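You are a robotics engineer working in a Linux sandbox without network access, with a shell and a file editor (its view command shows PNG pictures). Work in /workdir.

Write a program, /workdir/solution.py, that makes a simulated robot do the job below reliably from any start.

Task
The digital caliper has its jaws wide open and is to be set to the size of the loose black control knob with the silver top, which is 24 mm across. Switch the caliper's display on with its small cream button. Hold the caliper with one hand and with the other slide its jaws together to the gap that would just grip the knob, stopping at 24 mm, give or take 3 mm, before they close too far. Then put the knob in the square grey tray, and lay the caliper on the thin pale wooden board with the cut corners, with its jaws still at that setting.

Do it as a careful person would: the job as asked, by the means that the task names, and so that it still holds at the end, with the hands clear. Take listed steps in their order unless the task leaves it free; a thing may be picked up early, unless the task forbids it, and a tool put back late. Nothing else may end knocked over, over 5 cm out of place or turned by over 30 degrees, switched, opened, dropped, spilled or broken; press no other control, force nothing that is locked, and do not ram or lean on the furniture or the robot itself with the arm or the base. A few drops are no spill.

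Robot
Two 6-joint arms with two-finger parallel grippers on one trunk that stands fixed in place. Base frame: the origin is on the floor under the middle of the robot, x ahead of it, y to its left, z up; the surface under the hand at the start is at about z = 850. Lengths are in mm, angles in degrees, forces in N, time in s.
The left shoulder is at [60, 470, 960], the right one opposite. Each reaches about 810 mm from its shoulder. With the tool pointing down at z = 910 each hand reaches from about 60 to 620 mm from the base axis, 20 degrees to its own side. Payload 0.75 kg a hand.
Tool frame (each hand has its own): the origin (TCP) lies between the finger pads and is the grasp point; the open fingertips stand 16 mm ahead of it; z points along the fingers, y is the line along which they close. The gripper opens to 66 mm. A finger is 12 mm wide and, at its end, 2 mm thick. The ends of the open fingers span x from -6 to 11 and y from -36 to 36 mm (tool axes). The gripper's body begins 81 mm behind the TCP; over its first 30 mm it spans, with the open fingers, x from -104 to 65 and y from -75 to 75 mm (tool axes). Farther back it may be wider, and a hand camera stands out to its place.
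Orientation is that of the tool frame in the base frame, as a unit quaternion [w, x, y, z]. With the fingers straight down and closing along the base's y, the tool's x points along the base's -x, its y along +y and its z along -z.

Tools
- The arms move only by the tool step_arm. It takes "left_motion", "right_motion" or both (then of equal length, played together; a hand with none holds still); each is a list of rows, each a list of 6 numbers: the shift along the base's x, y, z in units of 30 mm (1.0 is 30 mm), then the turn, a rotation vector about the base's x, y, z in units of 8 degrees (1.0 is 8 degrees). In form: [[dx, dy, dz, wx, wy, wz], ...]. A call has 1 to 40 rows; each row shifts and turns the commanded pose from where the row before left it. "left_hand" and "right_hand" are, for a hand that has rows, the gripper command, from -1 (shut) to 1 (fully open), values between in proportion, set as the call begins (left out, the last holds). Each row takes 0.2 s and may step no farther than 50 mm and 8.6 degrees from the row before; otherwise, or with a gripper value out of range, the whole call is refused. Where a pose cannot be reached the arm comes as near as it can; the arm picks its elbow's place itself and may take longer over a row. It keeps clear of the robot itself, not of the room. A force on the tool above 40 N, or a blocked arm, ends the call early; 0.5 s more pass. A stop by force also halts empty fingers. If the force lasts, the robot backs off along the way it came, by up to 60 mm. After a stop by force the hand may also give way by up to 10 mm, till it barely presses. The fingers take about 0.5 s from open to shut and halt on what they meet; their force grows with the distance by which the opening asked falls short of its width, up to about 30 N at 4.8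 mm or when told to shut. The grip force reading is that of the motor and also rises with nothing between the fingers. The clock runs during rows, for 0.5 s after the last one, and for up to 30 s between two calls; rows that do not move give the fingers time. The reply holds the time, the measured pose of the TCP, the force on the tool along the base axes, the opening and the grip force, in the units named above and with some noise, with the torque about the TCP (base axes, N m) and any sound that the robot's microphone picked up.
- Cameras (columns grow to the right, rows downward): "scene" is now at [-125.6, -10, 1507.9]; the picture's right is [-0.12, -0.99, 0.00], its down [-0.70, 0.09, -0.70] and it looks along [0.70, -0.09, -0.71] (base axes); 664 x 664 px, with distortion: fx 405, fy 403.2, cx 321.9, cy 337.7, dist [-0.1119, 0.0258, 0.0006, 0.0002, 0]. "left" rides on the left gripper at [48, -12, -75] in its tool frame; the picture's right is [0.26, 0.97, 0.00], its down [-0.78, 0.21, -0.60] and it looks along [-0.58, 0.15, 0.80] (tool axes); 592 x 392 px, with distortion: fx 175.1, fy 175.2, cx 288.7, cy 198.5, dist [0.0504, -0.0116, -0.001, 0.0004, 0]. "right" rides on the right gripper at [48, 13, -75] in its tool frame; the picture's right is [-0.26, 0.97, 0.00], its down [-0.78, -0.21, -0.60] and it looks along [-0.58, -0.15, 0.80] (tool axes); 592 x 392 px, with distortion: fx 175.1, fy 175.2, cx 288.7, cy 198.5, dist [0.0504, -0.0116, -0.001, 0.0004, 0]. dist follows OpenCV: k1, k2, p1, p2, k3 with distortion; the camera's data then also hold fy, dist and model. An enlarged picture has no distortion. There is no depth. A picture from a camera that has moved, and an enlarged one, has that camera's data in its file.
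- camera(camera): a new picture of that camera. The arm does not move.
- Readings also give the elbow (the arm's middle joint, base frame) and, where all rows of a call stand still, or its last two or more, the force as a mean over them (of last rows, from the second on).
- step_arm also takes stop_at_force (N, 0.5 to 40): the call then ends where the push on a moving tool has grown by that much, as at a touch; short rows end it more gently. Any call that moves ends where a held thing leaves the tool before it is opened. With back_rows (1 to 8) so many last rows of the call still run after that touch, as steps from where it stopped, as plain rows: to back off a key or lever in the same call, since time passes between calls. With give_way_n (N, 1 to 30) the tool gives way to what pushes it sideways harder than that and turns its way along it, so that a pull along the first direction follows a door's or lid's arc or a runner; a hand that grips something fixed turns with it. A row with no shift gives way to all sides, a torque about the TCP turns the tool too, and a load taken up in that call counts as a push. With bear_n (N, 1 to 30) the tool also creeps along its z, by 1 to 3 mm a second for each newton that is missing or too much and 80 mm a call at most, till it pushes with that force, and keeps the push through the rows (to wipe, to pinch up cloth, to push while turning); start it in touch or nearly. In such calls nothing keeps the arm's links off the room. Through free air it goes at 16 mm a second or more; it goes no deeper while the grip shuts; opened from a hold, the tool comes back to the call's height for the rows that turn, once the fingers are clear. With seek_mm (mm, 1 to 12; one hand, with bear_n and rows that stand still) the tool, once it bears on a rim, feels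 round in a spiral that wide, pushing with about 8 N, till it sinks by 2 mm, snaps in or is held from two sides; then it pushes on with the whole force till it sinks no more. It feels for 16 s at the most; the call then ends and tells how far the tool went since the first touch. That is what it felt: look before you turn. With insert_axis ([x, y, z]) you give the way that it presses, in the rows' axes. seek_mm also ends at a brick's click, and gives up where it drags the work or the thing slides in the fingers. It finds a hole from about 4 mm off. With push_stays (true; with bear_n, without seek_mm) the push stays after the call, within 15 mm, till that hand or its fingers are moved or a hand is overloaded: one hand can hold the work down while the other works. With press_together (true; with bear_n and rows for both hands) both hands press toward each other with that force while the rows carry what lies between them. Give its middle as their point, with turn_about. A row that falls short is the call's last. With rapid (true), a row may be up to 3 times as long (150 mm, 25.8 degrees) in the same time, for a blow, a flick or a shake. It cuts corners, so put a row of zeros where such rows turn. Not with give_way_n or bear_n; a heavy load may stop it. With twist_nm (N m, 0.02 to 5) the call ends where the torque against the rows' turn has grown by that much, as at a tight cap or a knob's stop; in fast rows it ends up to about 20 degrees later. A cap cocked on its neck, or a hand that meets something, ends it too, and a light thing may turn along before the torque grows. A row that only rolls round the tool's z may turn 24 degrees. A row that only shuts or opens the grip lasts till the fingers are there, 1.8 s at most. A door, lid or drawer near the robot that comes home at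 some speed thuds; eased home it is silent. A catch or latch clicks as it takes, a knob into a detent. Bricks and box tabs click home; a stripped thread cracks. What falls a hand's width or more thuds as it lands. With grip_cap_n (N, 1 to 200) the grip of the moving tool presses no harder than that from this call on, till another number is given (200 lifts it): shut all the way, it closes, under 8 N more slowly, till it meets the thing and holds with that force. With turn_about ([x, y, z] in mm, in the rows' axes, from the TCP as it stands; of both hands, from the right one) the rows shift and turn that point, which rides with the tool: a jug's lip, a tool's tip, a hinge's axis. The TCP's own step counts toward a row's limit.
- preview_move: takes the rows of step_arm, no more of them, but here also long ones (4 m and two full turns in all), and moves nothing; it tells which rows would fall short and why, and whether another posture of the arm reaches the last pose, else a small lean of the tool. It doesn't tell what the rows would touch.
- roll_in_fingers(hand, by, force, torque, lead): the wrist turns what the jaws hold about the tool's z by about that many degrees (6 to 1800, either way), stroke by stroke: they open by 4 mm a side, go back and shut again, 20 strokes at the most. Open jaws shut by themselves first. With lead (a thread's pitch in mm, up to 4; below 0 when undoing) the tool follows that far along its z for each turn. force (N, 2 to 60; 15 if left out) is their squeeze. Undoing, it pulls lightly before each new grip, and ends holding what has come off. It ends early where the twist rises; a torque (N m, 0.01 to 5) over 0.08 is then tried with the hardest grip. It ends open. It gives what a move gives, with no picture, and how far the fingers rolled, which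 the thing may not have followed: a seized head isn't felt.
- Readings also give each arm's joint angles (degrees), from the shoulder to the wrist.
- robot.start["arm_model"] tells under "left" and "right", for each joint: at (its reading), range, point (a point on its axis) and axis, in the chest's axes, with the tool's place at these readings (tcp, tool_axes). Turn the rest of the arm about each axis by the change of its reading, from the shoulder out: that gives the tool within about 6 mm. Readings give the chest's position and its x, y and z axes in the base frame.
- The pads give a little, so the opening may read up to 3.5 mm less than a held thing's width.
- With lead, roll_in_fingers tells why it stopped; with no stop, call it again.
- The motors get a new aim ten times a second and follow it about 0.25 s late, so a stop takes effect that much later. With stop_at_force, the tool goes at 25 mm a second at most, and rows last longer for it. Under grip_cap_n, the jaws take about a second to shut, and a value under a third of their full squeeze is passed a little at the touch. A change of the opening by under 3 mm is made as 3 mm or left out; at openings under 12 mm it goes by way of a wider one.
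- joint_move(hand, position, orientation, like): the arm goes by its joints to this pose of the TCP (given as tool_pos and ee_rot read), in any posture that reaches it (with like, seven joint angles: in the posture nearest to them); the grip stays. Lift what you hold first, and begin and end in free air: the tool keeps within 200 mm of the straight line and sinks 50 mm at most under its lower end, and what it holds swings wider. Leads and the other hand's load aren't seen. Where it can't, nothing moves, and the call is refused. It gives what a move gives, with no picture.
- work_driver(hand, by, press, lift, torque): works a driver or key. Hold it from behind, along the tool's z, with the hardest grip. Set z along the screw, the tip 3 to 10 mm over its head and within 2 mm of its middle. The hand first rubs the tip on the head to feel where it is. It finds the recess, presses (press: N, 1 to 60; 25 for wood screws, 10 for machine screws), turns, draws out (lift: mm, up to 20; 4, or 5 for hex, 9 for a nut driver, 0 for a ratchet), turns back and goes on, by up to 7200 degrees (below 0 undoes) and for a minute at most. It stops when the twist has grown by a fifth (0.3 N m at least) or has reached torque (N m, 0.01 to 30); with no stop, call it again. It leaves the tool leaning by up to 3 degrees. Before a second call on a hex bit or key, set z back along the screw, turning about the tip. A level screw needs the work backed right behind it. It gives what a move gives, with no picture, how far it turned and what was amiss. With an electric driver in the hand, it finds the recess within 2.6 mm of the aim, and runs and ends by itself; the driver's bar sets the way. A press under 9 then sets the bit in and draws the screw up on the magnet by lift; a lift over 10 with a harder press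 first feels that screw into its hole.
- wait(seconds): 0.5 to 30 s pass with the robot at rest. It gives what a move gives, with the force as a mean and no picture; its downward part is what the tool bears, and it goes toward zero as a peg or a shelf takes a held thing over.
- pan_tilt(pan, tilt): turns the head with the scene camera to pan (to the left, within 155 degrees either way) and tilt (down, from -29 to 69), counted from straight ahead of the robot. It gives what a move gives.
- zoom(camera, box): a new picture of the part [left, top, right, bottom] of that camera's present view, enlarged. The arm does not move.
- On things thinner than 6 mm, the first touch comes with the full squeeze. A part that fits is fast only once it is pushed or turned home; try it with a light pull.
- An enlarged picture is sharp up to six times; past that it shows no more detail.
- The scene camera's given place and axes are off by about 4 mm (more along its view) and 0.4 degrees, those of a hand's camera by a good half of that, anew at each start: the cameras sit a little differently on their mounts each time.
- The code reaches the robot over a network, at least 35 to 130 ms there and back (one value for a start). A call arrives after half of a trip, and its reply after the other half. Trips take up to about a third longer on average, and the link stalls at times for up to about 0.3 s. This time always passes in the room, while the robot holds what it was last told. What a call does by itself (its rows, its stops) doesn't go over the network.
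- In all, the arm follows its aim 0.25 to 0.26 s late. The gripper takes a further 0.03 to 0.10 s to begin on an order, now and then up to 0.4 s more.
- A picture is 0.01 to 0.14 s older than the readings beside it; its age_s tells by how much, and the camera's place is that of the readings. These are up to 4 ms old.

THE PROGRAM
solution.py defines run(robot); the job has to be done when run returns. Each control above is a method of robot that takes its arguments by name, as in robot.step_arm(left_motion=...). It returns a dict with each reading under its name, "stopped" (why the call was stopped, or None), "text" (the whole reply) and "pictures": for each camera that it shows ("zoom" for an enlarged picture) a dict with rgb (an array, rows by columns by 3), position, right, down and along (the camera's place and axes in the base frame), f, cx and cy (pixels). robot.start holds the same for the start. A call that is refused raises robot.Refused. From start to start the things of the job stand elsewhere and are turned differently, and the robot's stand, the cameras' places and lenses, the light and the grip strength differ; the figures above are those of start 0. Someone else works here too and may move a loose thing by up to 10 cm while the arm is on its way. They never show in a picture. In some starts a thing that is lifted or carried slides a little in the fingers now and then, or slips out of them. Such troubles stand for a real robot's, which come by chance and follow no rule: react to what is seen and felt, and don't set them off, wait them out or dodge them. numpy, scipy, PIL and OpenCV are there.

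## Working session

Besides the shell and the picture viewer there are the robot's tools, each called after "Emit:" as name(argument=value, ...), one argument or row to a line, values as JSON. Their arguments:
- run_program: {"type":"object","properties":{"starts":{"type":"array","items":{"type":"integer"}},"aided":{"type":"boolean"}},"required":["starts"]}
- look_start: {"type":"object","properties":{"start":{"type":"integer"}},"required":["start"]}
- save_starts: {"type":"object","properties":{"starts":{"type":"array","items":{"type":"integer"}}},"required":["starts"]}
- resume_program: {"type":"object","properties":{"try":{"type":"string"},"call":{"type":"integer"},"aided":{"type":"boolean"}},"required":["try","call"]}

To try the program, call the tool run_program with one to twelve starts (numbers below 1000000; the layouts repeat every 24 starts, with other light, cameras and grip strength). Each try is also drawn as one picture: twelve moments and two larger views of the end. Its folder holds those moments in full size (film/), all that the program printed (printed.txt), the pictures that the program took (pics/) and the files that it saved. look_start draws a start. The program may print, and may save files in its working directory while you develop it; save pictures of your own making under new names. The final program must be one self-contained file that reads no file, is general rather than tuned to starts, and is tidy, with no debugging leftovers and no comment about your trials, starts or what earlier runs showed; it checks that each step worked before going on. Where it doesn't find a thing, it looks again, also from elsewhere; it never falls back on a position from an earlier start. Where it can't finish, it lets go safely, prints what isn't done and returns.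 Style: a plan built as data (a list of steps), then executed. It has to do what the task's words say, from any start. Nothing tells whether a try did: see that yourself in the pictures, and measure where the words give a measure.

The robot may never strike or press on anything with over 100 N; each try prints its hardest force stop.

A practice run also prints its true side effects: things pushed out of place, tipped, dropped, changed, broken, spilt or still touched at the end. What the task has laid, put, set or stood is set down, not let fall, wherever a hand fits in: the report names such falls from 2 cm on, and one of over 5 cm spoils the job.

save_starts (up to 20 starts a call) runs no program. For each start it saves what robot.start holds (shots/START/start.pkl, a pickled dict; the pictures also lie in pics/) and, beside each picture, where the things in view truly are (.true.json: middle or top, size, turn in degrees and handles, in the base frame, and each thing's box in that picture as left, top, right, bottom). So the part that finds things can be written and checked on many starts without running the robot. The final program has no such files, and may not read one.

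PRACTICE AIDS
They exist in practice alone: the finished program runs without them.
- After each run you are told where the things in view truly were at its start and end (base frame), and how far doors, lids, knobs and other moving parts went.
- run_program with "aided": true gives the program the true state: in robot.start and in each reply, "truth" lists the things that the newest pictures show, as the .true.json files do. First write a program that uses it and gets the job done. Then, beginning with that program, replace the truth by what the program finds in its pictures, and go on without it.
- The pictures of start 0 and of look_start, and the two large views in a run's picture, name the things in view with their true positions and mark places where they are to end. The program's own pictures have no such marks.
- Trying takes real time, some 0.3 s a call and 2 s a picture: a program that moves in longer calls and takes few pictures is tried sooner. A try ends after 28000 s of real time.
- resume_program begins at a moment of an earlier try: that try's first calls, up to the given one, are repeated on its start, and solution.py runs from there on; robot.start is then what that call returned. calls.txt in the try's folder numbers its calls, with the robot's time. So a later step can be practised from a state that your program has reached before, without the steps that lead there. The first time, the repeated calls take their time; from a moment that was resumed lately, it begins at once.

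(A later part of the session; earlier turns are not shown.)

View /tmp/v.png

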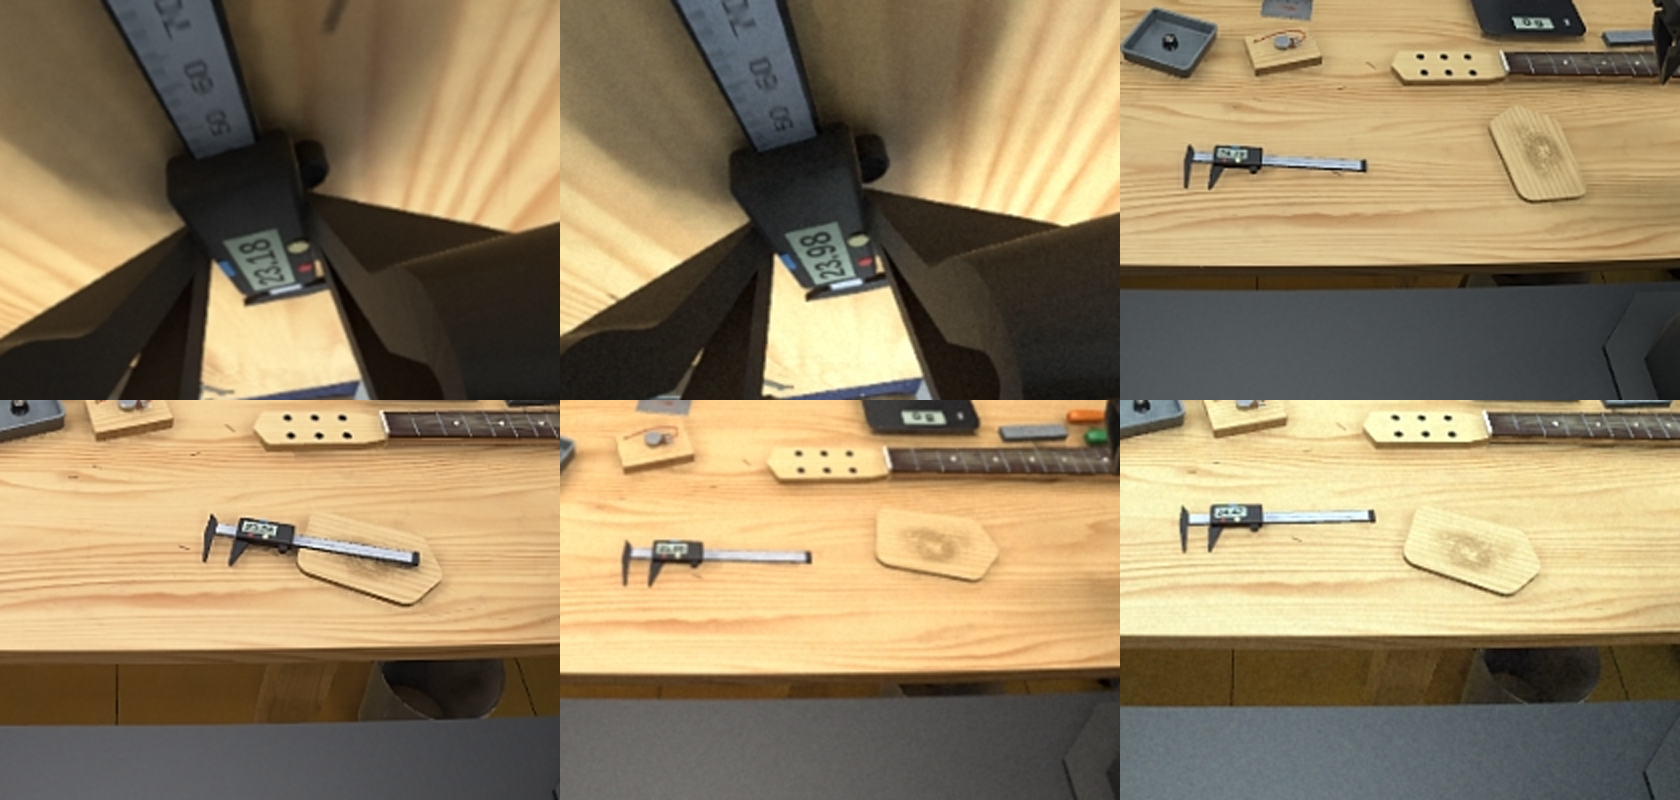

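```bash
cd /workdir && cmp solution.py /tmp/solution_032.py && echo same && wc solution.py && python3 -m py_compile solution.py && echo compiled && grep -n -i -E "open\(|truth|pickle|imwrite|debug|TODO|start [0-9]|trial" solution.py | head -20; sed -n 1,420p solution.py
```

```text
same
 1305  6834 58382 solution.py
compiled
"""Switch a digital caliper on, set it to the size of a knob, and put both away.

The head camera finds the things on the bench. Each hand then fits a model of the thing to
its own camera's picture, which tells where its fingertips truly are, and closes in on that.
Lengths are in mm and angles in degrees; a pose is a 4 x 4 matrix in the base frame.
"""
from collections import Counter
from dataclasses import dataclass, replace
from functools import cache, cached_property
from itertools import dropwhile, pairwise, product
from typing import Callable, Optional

import cv2
import numpy as np
from scipy.spatial.transform import Rotation

BENCH_Z = 850.0
TARGET_GAP = 24.0


class Retry(Exception):
    """A step did not come off and is to be begun again."""


# ---------------------------------------------------------------- geometry

def make_pose(position=(0, 0, 0), turn=(0, 0, 0)):
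    """The pose at a position, turned by a rotation vector."""
    pose = np.eye(4)
    pose[:3, :3] = cv2.Rodrigues(np.radians(np.asarray(turn, float)))[0]
    pose[:3, 3] = position
    return pose


def flat_pose(xy, yaw, height=0.0):
    """The pose of a thing that lies level at a height over the bench."""
    return make_pose((xy[0], xy[1], BENCH_Z + height), (0, 0, yaw))


def raised(pose, height):
    return make_pose((0, 0, height)) @ pose


def carried(pose, points):
    """Points of a frame, in the frame that its pose is given in."""
    return np.asarray(points, float) @ pose[:3, :3].T + pose[:3, 3]


def twist(start, goal):
    """The shift and the rotation vector that take one pose to another."""
    turn = Rotation.from_matrix(goal[:3, :3] @ start[:3, :3].T).as_rotvec(degrees=True)
    return np.r_[goal[:3, 3] - start[:3, 3], turn]


def distance(pose, other):
    return float(np.linalg.norm(pose[:3, 3] - other[:3, 3]))


def bearing(vector):
    return float(np.degrees(np.arctan2(vector[1], vector[0])))


def yaw_of(pose):
    return bearing(pose[:2, 0])


def levelled(pose, height=0.0):
    return flat_pose(pose[:2, 3], yaw_of(pose), height)


def wrapped(angle):
    return (angle + 180.0) % 360.0 - 180.0


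def ramp(value, low, high):
    return np.clip((value - low) / (high - low), 0.0, 1.0)


def box(x0, x1, y0, y1):
    return np.array([(x0, y0), (x1, y0), (x1, y1), (x0, y1)], float)


def disc(x, y, radius, corners=16):
    angles = np.arange(corners) * 2 * np.pi / corners
    return np.c_[x + radius * np.cos(angles), y + radius * np.sin(angles)]


def at_height(outline, height):
    return np.c_[outline, np.full(len(outline), height)]


def depth_inside(outline, pose, point):
    """How far a point lies within the outline of a thing at a pose; below 0 if outside."""
    x, y, _ = carried(np.linalg.inv(pose), point)
    return cv2.pointPolygonTest(np.float32(outline), (x, y), True)


# ---------------------------------------------------------------- pictures

class View:
    """A picture with its camera, whose given pose may be set right by a correction."""

    def __init__(self, picture, camera, correction=np.eye(4)):
        self.camera, self.correction = camera, correction
        self.rgb = picture["rgb"].astype(np.float32)
        self.eye = carried(correction, picture["position"])
        self.axes = [picture["right"], picture["down"], picture["along"]] @ correction[:3, :3].T
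        self.focal = np.array([picture["f"], picture.get("fy", picture["f"])])
        self.middle = np.array([picture["cx"], picture["cy"]])
        self.distortion = picture.get("dist", np.zeros(5))
        self.size = np.array(self.rgb.shape[1::-1])

    def enlarged(self, robot, point, radius):
        """A new picture of the part of this view that lies within radius of a point."""
        half = self.focal[0] * radius / np.linalg.norm(point - self.eye)
        half = np.minimum(max(half, self.size[0] / 12) * self.size / self.size[0], self.size / 2)
        middle = np.clip(self.project(point), half, self.size - half)
        box_ = [int(edge) for edge in (*(middle - half), *(middle + half))]
        return View(robot.zoom(camera=self.camera, box=box_)["pictures"]["zoom"],
                    self.camera, self.correction)

    def project(self, points):
        """The pixels of points; those out of the lens's field fall far outside the picture."""
        local = (np.asarray(points, float) - self.eye) @ self.axes.T
        depth = np.maximum(local[..., 2], 1.0)
        x, y = local[..., 0] / depth, local[..., 1] / depth
        k1, k2, p1, p2, _ = self.distortion
        r2 = np.minimum(x * x + y * y, 4.5)
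        gain = 1 + k1 * r2 + k2 * r2 * r2
        bent = np.stack([x * gain + 2 * p1 * x * y + p2 * (r2 + 2 * x * x),
                         y * gain + p1 * (r2 + 2 * y * y) + 2 * p2 * x * y], -1)
        return self.middle + self.focal * bent

    def shows(self, pixels, border=2):
        return np.all((pixels > border) & (pixels < self.size - 1 - border), axis=-1)

    def sample(self, layer, pixels):
        """A layer's values at a table of pixels, 0 outside the picture."""
        pixels = np.clip(pixels, -1e4, 1e4).astype(np.float32)
        return cv2.remap(self.layers[layer], pixels[..., 0], pixels[..., 1], cv2.INTER_LINEAR)

    @cached_property
    def layers(self):
        """Brightness and kinds of surface, all judged against the bench's wood."""
        rgb = cv2.GaussianBlur(self.rgb, (0, 0), 0.6)
        light = rgb @ np.float32([0.4, 0.4, 0.2])
        warmth = np.log((rgb[..., 0] + 10) / (rgb[..., 2] + 10))
        bench = (warmth > 0.25) & (light > np.percentile(light, 60))
        if bench.sum() < 100:
            bench = light >= np.percentile(light, 90)
        light = light / max(np.median(light[bench]), 1.0)
        warm = ramp(warmth - np.median(warmth[bench]), -0.42, -0.22)
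        tone = np.log(light + 0.05)
        redness = np.log((rgb[..., 0] + 10) / (rgb[..., 1] + 10))
        layers = {"light": light, "tone": tone, "tone_squared": tone ** 2,
                  "wood": warm * ramp(light, 0.28, 0.42),
                  "grey": (1 - warm) * ramp(light, 0.36, 0.56),
                  "black": ramp(light, 0.32, 0.2),
                  "redness": np.clip(redness - np.median(redness[bench]), -0.06, 0.06)}
        return {name: layer.astype(np.float32) for name, layer in layers.items()}


@dataclass
class Pattern:
    """How a thing looks from above: solids (part, outline, bottom, top) in painting order,
    and a rating made from the means of a view's layers over those parts. A thing that may
    be covered or fall over has a further pattern for that, and may have a check that it stands."""
    name: str
    height: float
    grain: float
    rate: Callable
    enough: float
    yaws: np.ndarray
    solids: list
    covered: Optional["Pattern"] = None
    toppled: Optional["Pattern"] = None
    stands: Callable = lambda view, pose: True


def paint(pattern, yaw, lean, step):
    """Masks of the pattern's parts, as seen from a camera that stands off by lean per mm up."""
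    size = int(max(np.hypot(*outline.T).max() + np.hypot(*lean) * abs(pattern.height - bottom)
                   for _, outline, bottom, _ in pattern.solids) / step) + 2
    turn = make_pose(turn=(0, 0, yaw))[:2, :2]
    masks = {}
    for name, outline, bottom, top in pattern.solids:
        corners = np.vstack([outline @ turn.T + lean * (pattern.height - z)
                             for z in (bottom, top)])
        fine = np.zeros((8 * size + 4,) * 2, np.uint8)
        hull = cv2.convexHull(np.round((corners / step + size) * 4 + 1.5).astype(np.int32))
        cv2.fillConvexPoly(fine, hull, 1)
        cover = cv2.resize(fine.astype(np.float32), None, fx=0.25, fy=0.25,
                           interpolation=cv2.INTER_AREA)
        for other in masks:
            masks[other] *= 1 - cover
        masks[name] = masks.get(name, 0) + cover
    return {name: mask / max(mask.sum(), 1e-6) for name, mask in masks.items()}


def uncovered(view, solids, pixels):
    """1 for the pixels that no solid hides, else 0; the solids are given by their corners."""
    mask = np.ones(view.size[::-1], np.float32)
    for corners in solids:
        cv2.fillConvexPoly(mask, cv2.convexHull(np.int32(view.project(corners).round())), 0)
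    return cv2.remap(mask, np.float32(pixels), None, cv2.INTER_NEAREST, borderValue=1)


def search(view, pattern, centre, reach, step, hidden=(), yaws=None, count=1):
    """The best places of a pattern within reach of centre, each as (rating, xy, yaw).
    What lies behind the hidden solids doesn't count."""
    z = BENCH_Z + pattern.height
    lean = (view.eye[:2] - centre) / (view.eye[2] - z)
    rim = int(max(np.hypot(*solid[1].T).max() for solid in pattern.solids) / step) + 2
    nx, ny = (np.broadcast_to(reach, 2) / step).astype(int) + rim
    x, y = np.meshgrid(centre[0] + step * np.arange(-nx, nx + 1),
                       centre[1] + step * np.arange(-ny, ny + 1))
    pixels = view.project(np.dstack([x, y, np.full_like(x, z)]))
    shown = uncovered(view, hidden, pixels)
    plan = {name: view.sample(name, pixels) * shown for name in view.layers} | {"shown": shown}
    yaws = pattern.yaws if yaws is None else yaws
    inner = np.s_[rim:-rim, rim:-rim]
    best, best_yaw = np.zeros(x[inner].shape), np.zeros(x[inner].shape)
    for yaw in yaws:
        masks = paint(pattern, yaw, lean, step)
        total = cache(lambda part, layer: cv2.filter2D(plan[layer], -1, masks[part])[inner])
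        rating = pattern.rate(
            lambda part, layer: total(part, layer) / np.maximum(total(part, "shown"), 0.2))
        best_yaw[rating > best] = yaw
        best = np.maximum(best, rating)
    places = []
    for _ in range(count):
        at = np.unravel_index(best.argmax(), best.shape)
        xy = np.array([x[inner][at], y[inner][at]])
        places.append((float(best[at]), xy, float(best_yaw[at])))
        best[np.hypot(x[inner] - xy[0], y[inner] - xy[1]) < rim * step] = 0
    return places


@dataclass
class Fit:
    """A model's pose as a camera sees it, and how well the picture bears that out."""
    pose: np.ndarray
    gap: float = 0.0
    matched: int = 0
    support: float = 0.0

    def place(self, grip):
        """The pose of a hand whose grip is given in the frame of the part that slides."""
        return self.pose @ make_pose((self.gap, 0, 0)) @ grip

    def with_gap(self, gap):
        """This fit at another gap, the part that slides staying where it is."""
        return replace(self, pose=self.pose @ make_pose((self.gap - gap, 0, 0)), gap=gap)


@dataclass
class Model:
    """The edges of a thing. outline(eye, gap) gives their visible points, their tangents,
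    and how far each moves along x with the gap. A fit must match enough of these points;
    that of a round thing tells nothing about its turn."""
    name: str
    outline: Callable
    enough: int
    is_round: bool = False

    def shows_in(self, fit):
        return fit.support >= 0.5 and fit.matched >= self.enough


def match_edges(view, points, tangents, reach):
    """For each point of an edge the nearest step from dark on its left to bright on its right:
    the point's pixel, the edge's normal, the step's distance along it, a weight, and whether
    the point lies in the open, that is in the picture and not behind something black."""
    pixels = view.project(points)
    along = view.project(points + 0.1 * tangents) - pixels
    normals = along[:, ::-1] * (-1, 1) / (np.linalg.norm(along, axis=1, keepdims=True) + 1e-9)
    offsets = np.arange(-reach - 1, reach + 1.1, 0.5)
    probes = pixels[:, None] + offsets[:, None] * normals[:, None]
    light = view.sample("light", probes)
    slope = np.gradient(light, 0.5, axis=1) * view.shows(probes)
    peak = (slope * np.exp(-0.5 * (offsets / reach) ** 2))[:, 1:-1].argmax(axis=1) + 1
    before, top, after = (slope[np.arange(len(peak)), peak + k] for k in (-1, 0, 1))
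    vertex = 0.5 * (before - after) / np.minimum(before - 2 * top + after, -1e-9)
    weights = ramp(top, 0.02, 0.06) * (top >= before) * (top >= after)
    in_the_open = view.shows(pixels) & (light[:, np.abs(offsets) <= 3].max(axis=1) > 0.35)
    return pixels, normals, offsets[peak] + 0.5 * np.clip(vertex, -1, 1), weights, in_the_open


def fit_edges(view, model, guess, pivot, spread, reaches):
    """Shift and turn a model from a guess until its edges lie on those of the picture.

    spread is the doubt in (shift, turn about pivot, gap) before the fit, and reaches are the
    distances in pixels at which edges are sought, from coarse to fine."""
    to_pivot, from_pivot = make_pose(pivot), make_pose(-np.asarray(pivot, float))
    stiffness = np.diag(1.0 / np.repeat(spread, (3, 3, 1)) ** 2)

    def posed(change):
        return guess.pose @ to_pivot @ make_pose(change[:3], change[3:6]) @ from_pivot

    change = np.zeros(7)
    for reach in np.repeat(reaches, 2):
        now = posed(change)
        eye = carried(np.linalg.inv(now), view.eye)
        points, tangents, slides = model.outline(eye, guess.gap + change[6])
        pixels, normals, offsets, weights, in_the_open = match_edges(
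            view, carried(now, points), tangents @ now[:3, :3].T, reach)
        columns = []
        for nudge in 0.01 * np.eye(7):
            moved = carried(posed(change + nudge), points + np.outer(slides, (nudge[6], 0, 0)))
            columns.append(((view.project(moved) - pixels) * normals).sum(axis=1) / 0.01)
        jacobian, update, scale = np.array(columns).T, np.zeros(7), reach / 4
        for _ in range(5):
            misses = offsets - jacobian @ update
            trust = weights / (1 + (misses / scale) ** 2) ** 2 / (2 * scale) ** 2
            normal = jacobian.T @ (jacobian * trust[:, None]) + stiffness
            update = np.linalg.solve(normal, jacobian.T @ (trust * offsets) - stiffness @ change)
        change += update
    matched = int(((weights > 0.3) & (np.abs(misses) < 0.4 * reaches[-1]) & in_the_open).sum())
    return Fit(posed(change), guess.gap + change[6], matched, matched / max(in_the_open.sum(), 1))


# ---------------------------------------------------------------- the things

# The caliper's frame: the origin lies under the middle of the beam at the fixed jaw's face,
# x runs to the tail and the jaws point along -y. The slider's frame lies the gap further on.
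FIXED_JAW = np.array([(0, 12), (-8, 22), (-10, -8), (-4, -47), (0, -47), (0, -11)], float)
MOVING_JAW = np.array([(0, -17), (0, -47), (4, -47), (15.5, -17)], float)
SCALE = box(1.9, 212.8, -6.6, 6.6)
TAIL_CAP = box(214.4, 220.6, -8.8, 8.8)
CASE = box(1.5, 62.5, -14, 14)
DISPLAY = box(7.8, 43.8, -6, 8)
BEAM_TOP, CASE_TOP = 3.8, 13.0
CREAM_BUTTON = np.array([33.8, -10.2, 14.0])
CALIPER_MIDDLE = np.array([105.0, -12.5, 0.0])
CALIPER_BALANCE = np.array([75.0, -3.0, 0.0])
CALIPER_OUTLINE = np.array([(-8, 22), (-10, -8), (-4, -47), (75, -47), (221, -9), (221, 9)], float)

BOARD_HALF = np.array([(76, 0), (75, 6), (55, 41), (50, 47), (42, 49.5), (-62, 45.5),
                       (-71, 41), (-75, 33)])
BOARD_OUTLINE = np.vstack([BOARD_HALF, BOARD_HALF[::-1] * (1, -1)])
BOARD_TOP, KNOB_TOP, TRAY_TOP, TRAY_FLOOR = 8.0, 14.0, 25.0, 4.0
TRAY_RIM, TRAY_WALL = box(-56, 56, -51, 51), 5.0
KNOB_FOOT = disc(0, 0, 12)


def brighter(mean, part, other, full):
    """How clearly one part is brighter than another, from 0 to nearly 1."""
    return np.tanh(np.maximum(mean(part, "tone") - mean(other, "tone"), 0) / full)


def unevenness(mean, part):
    return mean(part, "tone_squared") - mean(part, "tone") ** 2


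def rate_slider(mean):
    return (brighter(mean, "display", "case", 0.6) * brighter(mean, "around", "case", 0.8)
            * brighter(mean, "around", "jaw", 0.6) * mean("around", "wood")
            * mean("scale", "grey") * mean("display", "grey"))


def rate_knob(mean):
    """The silver top is a mirror, so its colour counts for little."""
    return (brighter(mean, "top", "body", 0.6) * brighter(mean, "around", "body", 0.7)
            * (0.7 + 0.3 * mean("top", "grey")))


def rate_toppled_knob(mean):
    return (brighter(mean, "around", "body", 0.45) * ramp(mean("body", "black"), -0.4, 0.45)
            * ramp(unevenness(mean, "around"), 0.2, 0.08))


def knob_stands(view, pose):
    return fit_edges(view, KNOB_MODEL, Fit(pose), (0, 0, 7), (3, 0.1, 0.5), (5, 3)).matched >= 30


def rate_tray(mean):
    return (mean("around", "wood") * (1 - mean("inside", "wood")) ** 2
            * ramp(mean("inside", "light"), 0.25, 0.4))


def rate_board_rim(mean):
    paleness = mean("around", "redness") - mean("face", "redness")
    return (brighter(mean, "face", "side", 0.4) * ramp(paleness, -0.02, 0.05)
            * ramp(unevenness(mean, "face"), 0.025, 0.003) * mean("face", "wood") ** 4)


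def rate_board(mean):
    return (rate_board_rim(mean) * brighter(mean, "face", "figure", 0.08)
            * mean("figure", "wood") ** 4)


SLIDER = Pattern("caliper", CASE_TOP, 2.5, rate_slider, 0.25, np.arange(0, 360, 8), [
    ("around", box(-14, 78, -54, 22), 0, 0),
    ("beam", box(-14, 78, -8, 8), 0, BEAM_TOP),
    ("scale", box(-14, 78, -6, 6), BEAM_TOP, BEAM_TOP),
    ("jaw", MOVING_JAW, 0, BEAM_TOP),
    ("case", CASE, 0, CASE_TOP),
    ("display", DISPLAY, CASE_TOP, CASE_TOP)])
TOPPLED_KNOB = Pattern("knob", 12, 1.5, rate_toppled_knob, 0.6, np.zeros(1), [
    ("around", disc(0, 0, 22), 0, 12),
    ("fringe", disc(0, 0, 13.5), 0, 14),
    ("body", disc(0, 0, 10), 2, 12)])
KNOB = Pattern("knob", KNOB_TOP, 1.5, rate_knob, 0.3, np.zeros(1), [
    ("around", disc(0, 0, 19), 0, KNOB_TOP),
    ("body", KNOB_FOOT, 0, 3),
    ("body", disc(0, 0, 9.5), 0, KNOB_TOP),
    ("top", disc(0, 0, 6.7), KNOB_TOP, KNOB_TOP)], toppled=TOPPLED_KNOB, stands=knob_stands)
TRAY = Pattern("tray", TRAY_TOP, 4.0, rate_tray, 0.65, np.arange(0, 180, 10), [
    ("around", TRAY_RIM * 1.2, 0, TRAY_TOP),
    ("wall", TRAY_RIM, 0, TRAY_TOP),
    ("inside", TRAY_RIM, TRAY_TOP, TRAY_TOP)])
COVERED_BOARD = Pattern("board", BOARD_TOP, 3.0, rate_board_rim, 0.35, np.arange(0, 360, 6), [
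    ("around", BOARD_OUTLINE * (1.2, 1.3), 0, BOARD_TOP),
    ("side", BOARD_OUTLINE, 0, BOARD_TOP),
    ("face", BOARD_OUTLINE * 0.98, BOARD_TOP, BOARD_TOP),
    ("figure", disc(0, -3, 23) * (1.5, 1), BOARD_TOP, BOARD_TOP)])
BOARD = replace(COVERED_BOARD, rate=rate_board, enough=0.4, covered=COVERED_BOARD)


def edge_table(chain, top, bottom=None, slides=0, closed=False, spacing=2.5):
```

```bash
cd /workdir && sed -n 420,880p solution.py
```

```text
def edge_table(chain, top, bottom=None, slides=0, closed=False, spacing=2.5):
    """Rows (x, y, tangent x, tangent y, top, bottom, slides) along an anticlockwise outline:
    that of a black solid, or with no bottom that of a bright patch on black."""
    chain = np.asarray(chain, float)
    if bottom is None:
        chain, bottom = chain[::-1], top
    rows = []
    for start, end in zip(chain, np.roll(chain, -1, axis=0) if closed else chain[1:]):
        length = np.linalg.norm(end - start)
        count = max(1, int(length / spacing))
        rows += [(*(start + (end - start) * (k + 0.5) / count), *((end - start) / length),
                  top, bottom, slides) for k in range(count)]
    return np.array(rows)


def outline_from(table, eye, gap):
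    """The table's edges as seen from eye: a wall that faces the eye ends at its foot."""
    xy = table[:, :2] + np.outer(table[:, 6], (gap, 0))
    faces_eye = ((eye[:2] - xy) * table[:, [3, 2]] * (1, -1)).sum(axis=1) > 0
    points = np.c_[xy, np.where(faces_eye, table[:, 5], table[:, 4])]
    return points, np.c_[table[:, 2:4], np.zeros(len(table))], table[:, 6]


CALIPER_EDGES = np.vstack([
    edge_table(SCALE, BEAM_TOP, closed=True),
    edge_table([(4, -7.8), (210, -7.8)], BEAM_TOP, 0, spacing=5),
    edge_table([(210, 7.8), (4, 7.8)], BEAM_TOP, 0, spacing=5),
    edge_table(FIXED_JAW, 3.4, 0),
    edge_table(TAIL_CAP, 5.5, 0),
    edge_table(MOVING_JAW, 3.4, 0, slides=1),
    edge_table(DISPLAY, CASE_TOP, slides=1, closed=True, spacing=2),
    edge_table(disc(*CREAM_BUTTON[:2], 3.15, 12), 13.7, slides=1, closed=True)])
KNOB_EDGES = np.vstack([
    edge_table(disc(0, 0, 6.8, 32), KNOB_TOP, closed=True),
    edge_table(disc(0, 0, 11.9, 32), 2.5, 0, closed=True)])


def passes_through(points, eye, low, high):
    """Whether the sight line from each point to the eye runs through a box."""
    sight = eye - points + 1e-9
    near, far = np.sort([(low - points) / sight, (high - points) / sight], axis=0)
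    return np.maximum(near.max(axis=1), 0) < far.min(axis=1)


def caliper_outline(eye, gap):
    points, tangents, slides = outline_from(CALIPER_EDGES, eye, gap)
    seen = ~passes_through(points, eye, (gap, -15, -1), (gap + 64, 15, CASE_TOP - 0.5))
    return points[seen], tangents[seen], slides[seen]


def knob_outline(eye, gap):
    points, tangents, slides = outline_from(KNOB_EDGES, eye, gap)
    seen = ~passes_through(points, eye, (-8, -8, 0), (8, 8, KNOB_TOP - 0.5))
    return points[seen], tangents[seen], slides[seen]


CALIPER_MODEL = Model("caliper", caliper_outline, enough=70)
KNOB_MODEL = Model("knob", knob_outline, enough=22, is_round=True)


def finger_model(width):
    """The model of both fingertips' outlines in the tool frame, at an opening."""
    outline = np.array([(14.15, 12.5, -10), (8.7, 1.9, 16), (8.7, 0, 16), (-1, 0, 16),
                        (-6, 0, -10)]) + (0, width / 2, 0)
    points, tangents = [], []
    for side, (corner, count) in product((1, -1), ((0, 14), (2, 6), (3, 14))):
        start, end = outline[corner:corner + 2] * (1, side, 1)
        points += list(np.linspace(start, end, count + 2)[1:-1])
        tangents += [side * (end - start) / np.linalg.norm(end - start)] * count
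    edges = np.array(points), np.array(tangents), np.zeros(len(points))
    return Model("fingers", lambda eye, gap: edges, enough=36)


def gauge(view, caliper, gaps):
    """Of several gaps the one at which the edges across the caliper's beam show best."""
    def evidence(fit):
        eye = carried(np.linalg.inv(fit.pose), view.eye)
        points, tangents, slides = caliper_outline(eye, fit.gap)
        across = (slides == 0) & (np.abs(tangents[:, 0]) < 0.7)
        _, _, offsets, weights, _ = match_edges(view, carried(fit.pose, points[across]),
                                                tangents[across] @ fit.pose[:3, :3].T, 3)
        return np.sum(weights / (1 + (offsets / 1.5) ** 2))

    return max((caliper.with_gap(gap) for gap in gaps), key=evidence)


def display_contrast(view, caliper):
    """How much darker than its ground the figures on the caliper's display are, from 0 to 1."""
    x, y = np.meshgrid(np.arange(10, 42, 0.5), np.arange(-4, 6.1, 0.5))
    points = np.dstack([x + caliper.gap, y, np.full_like(x, CASE_TOP)])
    light = view.sample("light", view.project(carried(caliper.pose, points)))
    return 1 - np.percentile(light, 10) / np.percentile(light, 90)


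def caliper_solids(caliper):
    """The corners of the caliper's convex parts in the base frame, each a little widened."""
    parts = ((FIXED_JAW, BEAM_TOP), (box(0, 221, -9, 9), BEAM_TOP),
             (MOVING_JAW + (caliper.gap, 0), BEAM_TOP),
             (box(0, 63, -20, 14) + (caliper.gap, 0), CASE_TOP))
    widened = [((outline[:, None] + disc(0, 0, 4, 8)).reshape(-1, 2), top)
               for outline, top in parts]
    return [carried(caliper.pose, np.vstack([at_height(outline, 0), at_height(outline, top)]))
            for outline, top in widened]


# ---------------------------------------------------------------- arms and hands

JOINTS = [0, 1, 3, 4, 5, 6]
ROW_UNITS = np.repeat((30.0, 8.0), 3)
STILL_ROW = [0.0] * 6
SINK_STEP = 1.5
SINKING_FRICTION = 5.0  # N that the joints' friction adds to the force read on the way down
FULL_OPENING = 66.0
FINGER_PAD = np.array([3.8, 0.0, 10.0])
FINGER_EDGES = np.array([(8.7, 0.0, 16.0), (-1.0, 0.0, 16.0)])
JOINT_DOUBT = np.array([1.0, 1.0, 1.5, 3.0, 3.0, 3.0])
SIGHT_DOUBT = np.array([4.0, 4.0, 2.0, 1.0, 1.0, 1.0])


def hand_pose(xy, height, heading, lean, aligned=FINGER_PAD):
    """A hand that points down, with its camera toward heading and leaning that way. The tool
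    point aligned stands over xy, and the lowest edge of the fingertips is at height."""
    pose = (make_pose(turn=(0, 0, heading)) @ make_pose(turn=(180, 0, 0))
            @ make_pose(turn=(0, -lean, 0)))
    pose[:3, 3] = np.r_[xy - carried(pose, aligned)[:2],
                        height - carried(pose, FINGER_EDGES)[:, 2].min()]
    return pose


class Arm:
    """The kinematics of one arm."""

    def __init__(self, model, chest):
        self.points = np.array(model["point"])[JOINTS] + chest
        self.axes = np.array(model["axis"])[JOINTS]
        self.first_angles = np.array(model["at"])[JOINTS]
        self.shoulder = self.points[1]
        self.tool = make_pose(np.add(model["tcp"], chest),
                              Rotation.from_matrix(np.transpose(model["tool_axes"]))
                              .as_rotvec(degrees=True))
        self.low, self.high = np.array(model["range"])[JOINTS].T
        self.low[[2, 4]] = 15, 5  # neither the elbow nor the wrist may come straight

    def forward(self, angles, frame=np.eye(4)):
        """The pose of the tool or of a frame on it, and its twist for a degree of each joint."""
        pose, points, axes = np.eye(4), [], []
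        for point, axis, turn in zip(self.points, self.axes, angles - self.first_angles):
            points.append(carried(pose, point))
            axes.append(pose[:3, :3] @ axis)
            pose = pose @ make_pose(point, axis * turn) @ make_pose(-point)
        pose = pose @ self.tool @ frame
        return pose, np.c_[np.radians(np.cross(axes, pose[:3, 3] - points)), axes].T

    def inverse(self, pose, angles):
        """The joint angles for a pose, sought from nearby ones; None if there are none."""
        for _ in range(12):
            reached, jacobian = self.forward(angles)
            change = np.linalg.lstsq(jacobian, twist(reached, pose), rcond=None)[0]
            angles = angles + np.clip(change, -20, 20)
            if np.abs(change).max() < 0.2:
                return angles
        return None

    def play(self, pose):
        """The lead that overcomes each joint's friction; the shoulder's grows with its load."""
        reach = np.linalg.norm(pose[:2, 3] - self.shoulder[:2])
        return np.array([0.11, 0.55 + reach / 850, 0.35, 0.12, 0.2, 0.15])

    def glide(self, start, goal, step):
        """Poses along a straight line. They turn the way round that the wrist can roll."""
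        toward = [bearing(self.shoulder - pose[:3, 3]) for pose in (start, goal)]
        swing = (wrapped(yaw_of(goal) - toward[1]) - wrapped(yaw_of(start) - toward[0])
                 + wrapped(toward[1] - toward[0]))
        tilt = twist(start, make_pose(turn=(0, 0, -swing)) @ goal)[3:]
        count = int(max(distance(start, goal), 3.5 * np.hypot(swing, np.linalg.norm(tilt))) / step)
        poses = []
        for share in np.linspace(0, 1, count + 2)[1:]:
            pose = make_pose(turn=(0, 0, share * swing)) @ make_pose(turn=share * tilt) @ start
            pose[:3, 3] = (1 - share) * start[:3, 3] + share * goal[:3, 3]
            poses.append(pose)
        return poses

    def route(self, angles, stops, step, margin=0.0):
        """Joint angles along straight lines through stops; None if they near their limits."""
        route = [angles]
        for start, goal in pairwise([self.forward(angles)[0], *stops]):
            for pose in self.glide(start, goal, step):
                angles = self.inverse(pose, angles)
                if angles is None or min(*(angles - self.low), *(self.high - angles)) < margin:
                    return None
                route.append(angles)
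        return np.array(route)


class Hand:
    """One arm with its gripper and camera. The joints are soft and have friction, so each is
    aimed ahead of its goal by its play and by a bias that is learnt from the readings. Each
    also stands off from its reading by an offset, which is learnt from the hand's pictures."""

    def __init__(self, robot, readings, side):
        self.robot, self.readings, self.side = robot, readings, side
        self.arm = Arm(readings["arm_model"][side], readings["chest position"])
        self.rest = hand_pose((300, 0.94 * self.arm.shoulder[1]), BENCH_Z + 195, 180, 0)
        self.lookout = hand_pose((400, 0.3 * self.arm.shoulder[1]), BENCH_Z + 170, 180, -10)
        self.aim = self.read_pose
        self.bias, self.offsets = np.zeros(6), np.zeros(6)
        self.camera_shift = np.zeros(3)
        self.gripped_at = None

    def reading(self, name):
        return self.readings[f"{self.side}_{name}"]

    @property
    def read_pose(self):
        turn = Rotation.from_quat(np.roll(self.reading("ee_rot"), -1))
        return make_pose(self.reading("tool_pos"), turn.as_rotvec(degrees=True))

    @property
    def angles(self):
        angles = np.array(self.reading("joint angles"))[JOINTS]
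        exact = self.arm.inverse(self.read_pose, angles)
        return (angles if exact is None else exact) + self.offsets

    @property
    def pose(self):
        return self.arm.forward(self.angles)[0]

    def calibrate(self, seen, known):
        """Learn the offsets from how the hand's camera sees a known pose.
        Gives the correction that this makes to what the camera has seen."""
        angles, before, change = self.angles, self.pose, np.zeros(6)
        for _ in range(3):
            pose, jacobian = self.arm.forward(angles + change, np.linalg.inv(before) @ seen)
            gain = (jacobian * JOINT_DOUBT ** 2).T
            change = gain @ np.linalg.solve(jacobian @ gain + np.diag(SIGHT_DOUBT ** 2),
                                            twist(pose, known) + jacobian @ change)
        self.offsets += change
        return self.pose @ np.linalg.inv(before)

    def can_reach(self, *stops):
        return self.arm.route(self.angles, stops, step=80, margin=15) is not None

    def halt(self, reason):
        """After a stop the robot aims at the pose that the tool has got to."""
        self.aim, self.bias = self.read_pose, np.zeros(6)
        raise Retry(reason)

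    def send(self, rows, **options):
        self.readings.update(self.robot.step_arm(**{f"{self.side}_motion": rows}, **options))
        if self.readings["stopped"]:
            self.halt(self.readings["stopped"])

    def follow(self, aims):
        rows = []
        for start, goal in pairwise([self.aim, *aims]):
            row = twist(start, goal) / ROW_UNITS
            parts = int(max(np.linalg.norm(row[:3]) / 1.5, np.linalg.norm(row[3:]))) + 1
            rows += [(row / parts).tolist()] * parts
        for first in range(0, len(rows), 38):
            self.send(rows[first:first + 38] + [STILL_ROW] * 2)
        self.aim = aims[-1]

    def nudge(self, shift):
        """Go on a little in the direction of the last move."""
        self.follow([make_pose(shift) @ self.aim])

    def move(self, goal, step=22.0):
        """Go along a straight line, by step in each row."""
        route = self.arm.route(self.angles, [goal], step)
        if route is None:
            raise Retry(f"the {self.side} hand cannot get there")
        ways = np.sign(np.diff(route, axis=0)) * (np.ptp(route, axis=0) > 0.08)
        plays = np.linspace(self.arm.play(self.pose), self.arm.play(goal), len(route))
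        aimed = route + self.bias + plays * np.vstack([ways[0], ways])
        self.follow([self.arm.forward(angles - self.offsets)[0] for angles in aimed])
        if distance(self.pose, goal) > 45:
            self.halt(f"the {self.side} hand fell short")
        self.learn_bias(aimed[-1], ways[-1], self.angles - route[0])

    def learn_bias(self, aimed, ways, went):
        """A joint that went its way trails its aim by its whole play, any other by less."""
        lead, play = aimed - self.angles, self.arm.play(self.pose)
        self.bias = np.where(went * ways > 0.2, lead - play * ways,
                             np.clip(self.bias, lead - play, lead + play))

    def travel(self, goal):
        """Go slowly and in short legs, which keeps the tool close to its line."""
        for stop in self.arm.glide(self.pose, goal, 90):
            self.move(stop, step=12)

    def sink(self, goal):
        """Aim a little lower, and sideways toward the upright line through a goal."""
        self.nudge((*0.7 * twist(self.pose, goal)[:2], -SINK_STEP))

    def descend(self, goal, above, below, push):
        """Go down from above a pose to below it, in small steps that don't swing about the way.
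        Ends early, and says so, if the tool bears on something with that push."""
        self.move(raised(goal, min(self.pose[2, 3] - goal[2, 3] - 4, above)), step=6)
        friction = max(self.reading("force")[2], SINKING_FRICTION)
        for _ in range(40):
            height = self.pose[2, 3]
            if height < goal[2, 3] - below + SINK_STEP / 2:
                break
            self.sink(goal)
            if self.reading("force")[2] > friction + push and height - self.pose[2, 3] < 1:
                return True
        return False

    def come_down(self, goal):
        self.descend(goal, above=6, below=0, push=5)
        if self.pose[2, 3] > goal[2, 3] + 4:
            raise Retry(f"something is in the {self.side} hand's way")

    def touch_down(self, goal, doubt, push=3.5):
        """Go down to a pose whose height is in doubt, until the tool bears on something."""
        if not self.descend(goal, above=doubt + 3, below=doubt + 8, push=push):
            raise Retry(f"the {self.side} hand felt nothing under it")

    def ease_off(self):
        """Stay in place without pressing."""
        self.follow([self.arm.forward(self.angles + self.bias - self.offsets)[0]])

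    def open_to(self, width):
        self.send([STILL_ROW], **{f"{self.side}_hand": 2 * width / FULL_OPENING - 1})

    def grip(self, width):
        self.open_to(0)
        self.gripped_at = self.pose
        if not 0.55 * width < self.reading("width") < width + 5:
            raise Retry(f"the {self.side} hand missed its grip")

    def let_go(self):
        self.open_to(min(max(self.reading("width"), 20) + 18, FULL_OPENING))
        self.gripped_at = None
        self.move(raised(self.pose, 35), step=8)

    def put_back(self):
        """Let go of what the hand has gripped; if it is in the air, where it was taken."""
        origin = self.gripped_at
        if self.reading("width") > 8 and self.pose[2, 3] > origin[2, 3] + 12:
            self.gripped_at = self.pose
            self.travel(raised(origin, self.pose[2, 3] - origin[2, 3]))
            self.touch_down(origin, doubt=8)
        self.let_go()

    def stand_back(self):
        if distance(self.pose, self.rest) > 45:
            if self.pose[2, 3] < BENCH_Z + 80:
                self.move(raised(self.pose, 50))
            self.move(self.rest, step=30)
        if self.reading("width") < FULL_OPENING - 3:
            self.open_to(FULL_OPENING)

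    def look(self):
        """A picture, with the camera's place set right by where it shows the fingers."""
        picture = self.robot.camera(camera=self.side)["pictures"][self.side]
        pose, from_reading = self.pose, np.linalg.inv(self.read_pose)
        if self.reading("width") > FULL_OPENING - 3:
            model = finger_model(self.reading("width"))
            view = View(picture, self.side, pose @ from_reading)
            fits = [fit_edges(view, model, Fit(make_pose(depth * view.axes[2]) @ pose),
                              FINGER_EDGES[0], (6, 0.1, 0.01), (14, 10, 6, 4, 2))
                    for depth in (0, -7, 7)]
            fingers = max(fits, key=lambda fit: fit.matched)
            if fingers.matched >= model.enough:
                self.camera_shift = carried(np.linalg.inv(fingers.pose), pose[:3, 3])
        return View(picture, self.side, pose @ make_pose(self.camera_shift) @ from_reading)


# ---------------------------------------------------------------- finding the things

SEARCH_WINDOWS = [np.array((430.0, y)) for y in (-330, -30, 270)]
SEARCH_REACH = (270, 150)
ROLLING_REACH = 180.0
NEAREST_ON_BENCH = 230.0


@dataclass
class Sighting:
    view: View
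    pattern: Pattern
    pose: np.ndarray


def confirm(view, pattern, hidden, pose):
    """The exact sighting of a pattern near a rough pose, if it rates well enough there."""
    rating, xy, yaw = search(view, pattern, pose[:2, 3], 6, 0.5 * pattern.grain, hidden,
                             yaws=yaw_of(pose) + np.arange(-6, 7, 2))[0]
    pose = flat_pose(xy, yaw)
    if rating > pattern.enough and pattern.stands(view, pose):
        return Sighting(view, pattern, pose)
    return None


def seek_near(view, pattern, hidden, centre, reach):
    _, xy, yaw = search(view, pattern, centre, reach, 0.6 * pattern.grain, hidden)[0]
    return confirm(view, pattern, hidden, flat_pose(xy, yaw))


class Survey:
    """Where the things lie while both hands stand back; each is sought when first asked for.
    A thing's trail holds the pose in which it was last seen, and any that it was bound for."""

    def __init__(self, robot, hands, trails):
        self.robot, self.hands, self.trails = robot, hands, trails
        self.overview = View(robot.camera(camera="scene")["pictures"]["scene"], "scene")

    def seek_in(self, view, pattern, hidden):
        """Search the bench in a view, and enlarge the likeliest places one by one."""
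        places = [place for centre in SEARCH_WINDOWS for place in
                  search(view, pattern, centre, SEARCH_REACH, pattern.grain, hidden, count=2)]
        for _, xy, _ in sorted(places, key=lambda place: -place[0])[:4]:
            close = view.enlarged(self.robot, np.r_[xy, BENCH_Z], 190)
            if found := seek_near(close, pattern, hidden, xy, 25):
                return found
        return None

    def seek_on_trail(self, pattern, hidden):
        """A thing may have fallen over near its trail, or be half hidden on it."""
        half_hidden = pattern.covered or replace(pattern, enough=pattern.enough / 3)
        for pose in self.trails.get(pattern.name, ()):
            xy = np.array([max(pose[0, 3], NEAREST_ON_BENCH + ROLLING_REACH), pose[1, 3]])
            close = self.overview.enlarged(self.robot, np.r_[xy, BENCH_Z], ROLLING_REACH + 40)
            lump = pattern.toppled and seek_near(close, pattern.toppled, hidden, xy, ROLLING_REACH)
            if lump:
                return seek_near(close, pattern, hidden, lump.pose[:2, 3], 15) or lump
            if found := confirm(close, half_hidden, hidden, pose):
                return found
        return None

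    def seek_with_hands(self, pattern, hidden):
        for hand in self.hands:
            hand.move(hand.lookout)
            found = self.seek_in(hand.look(), pattern, hidden)
            hand.stand_back()
            if found:
                return found
        return None

    def find(self, pattern, hidden=()):
        found = (self.seek_in(self.overview, pattern, hidden)
                 or self.seek_on_trail(pattern, hidden)
                 or self.seek_with_hands(pattern, hidden))
        if found is None:
            raise Retry(f"the {pattern.name} is nowhere to be seen")
        self.trails[pattern.name] = [found.pose]
        return found

    @cached_property
    def slider_sighting(self):
        return self.find(SLIDER)

    @cached_property
    def caliper_fit(self):
        view, slider = self.slider_sighting.view, Fit(self.slider_sighting.pose)
        fit = fit_edges(view, CALIPER_MODEL, slider.with_gap(45), (75, 0, 5),
                        (4, 2, 0.01), (8, 5, 3, 2))
        fit = fit_edges(view, CALIPER_MODEL, gauge(view, fit, np.arange(0, 150, 0.5)),
                        CALIPER_MIDDLE, (4, 2, 2), (4, 3, 2))
        if not CALIPER_MODEL.shows_in(fit):
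            raise Retry("the caliper's outline is unclear")
```

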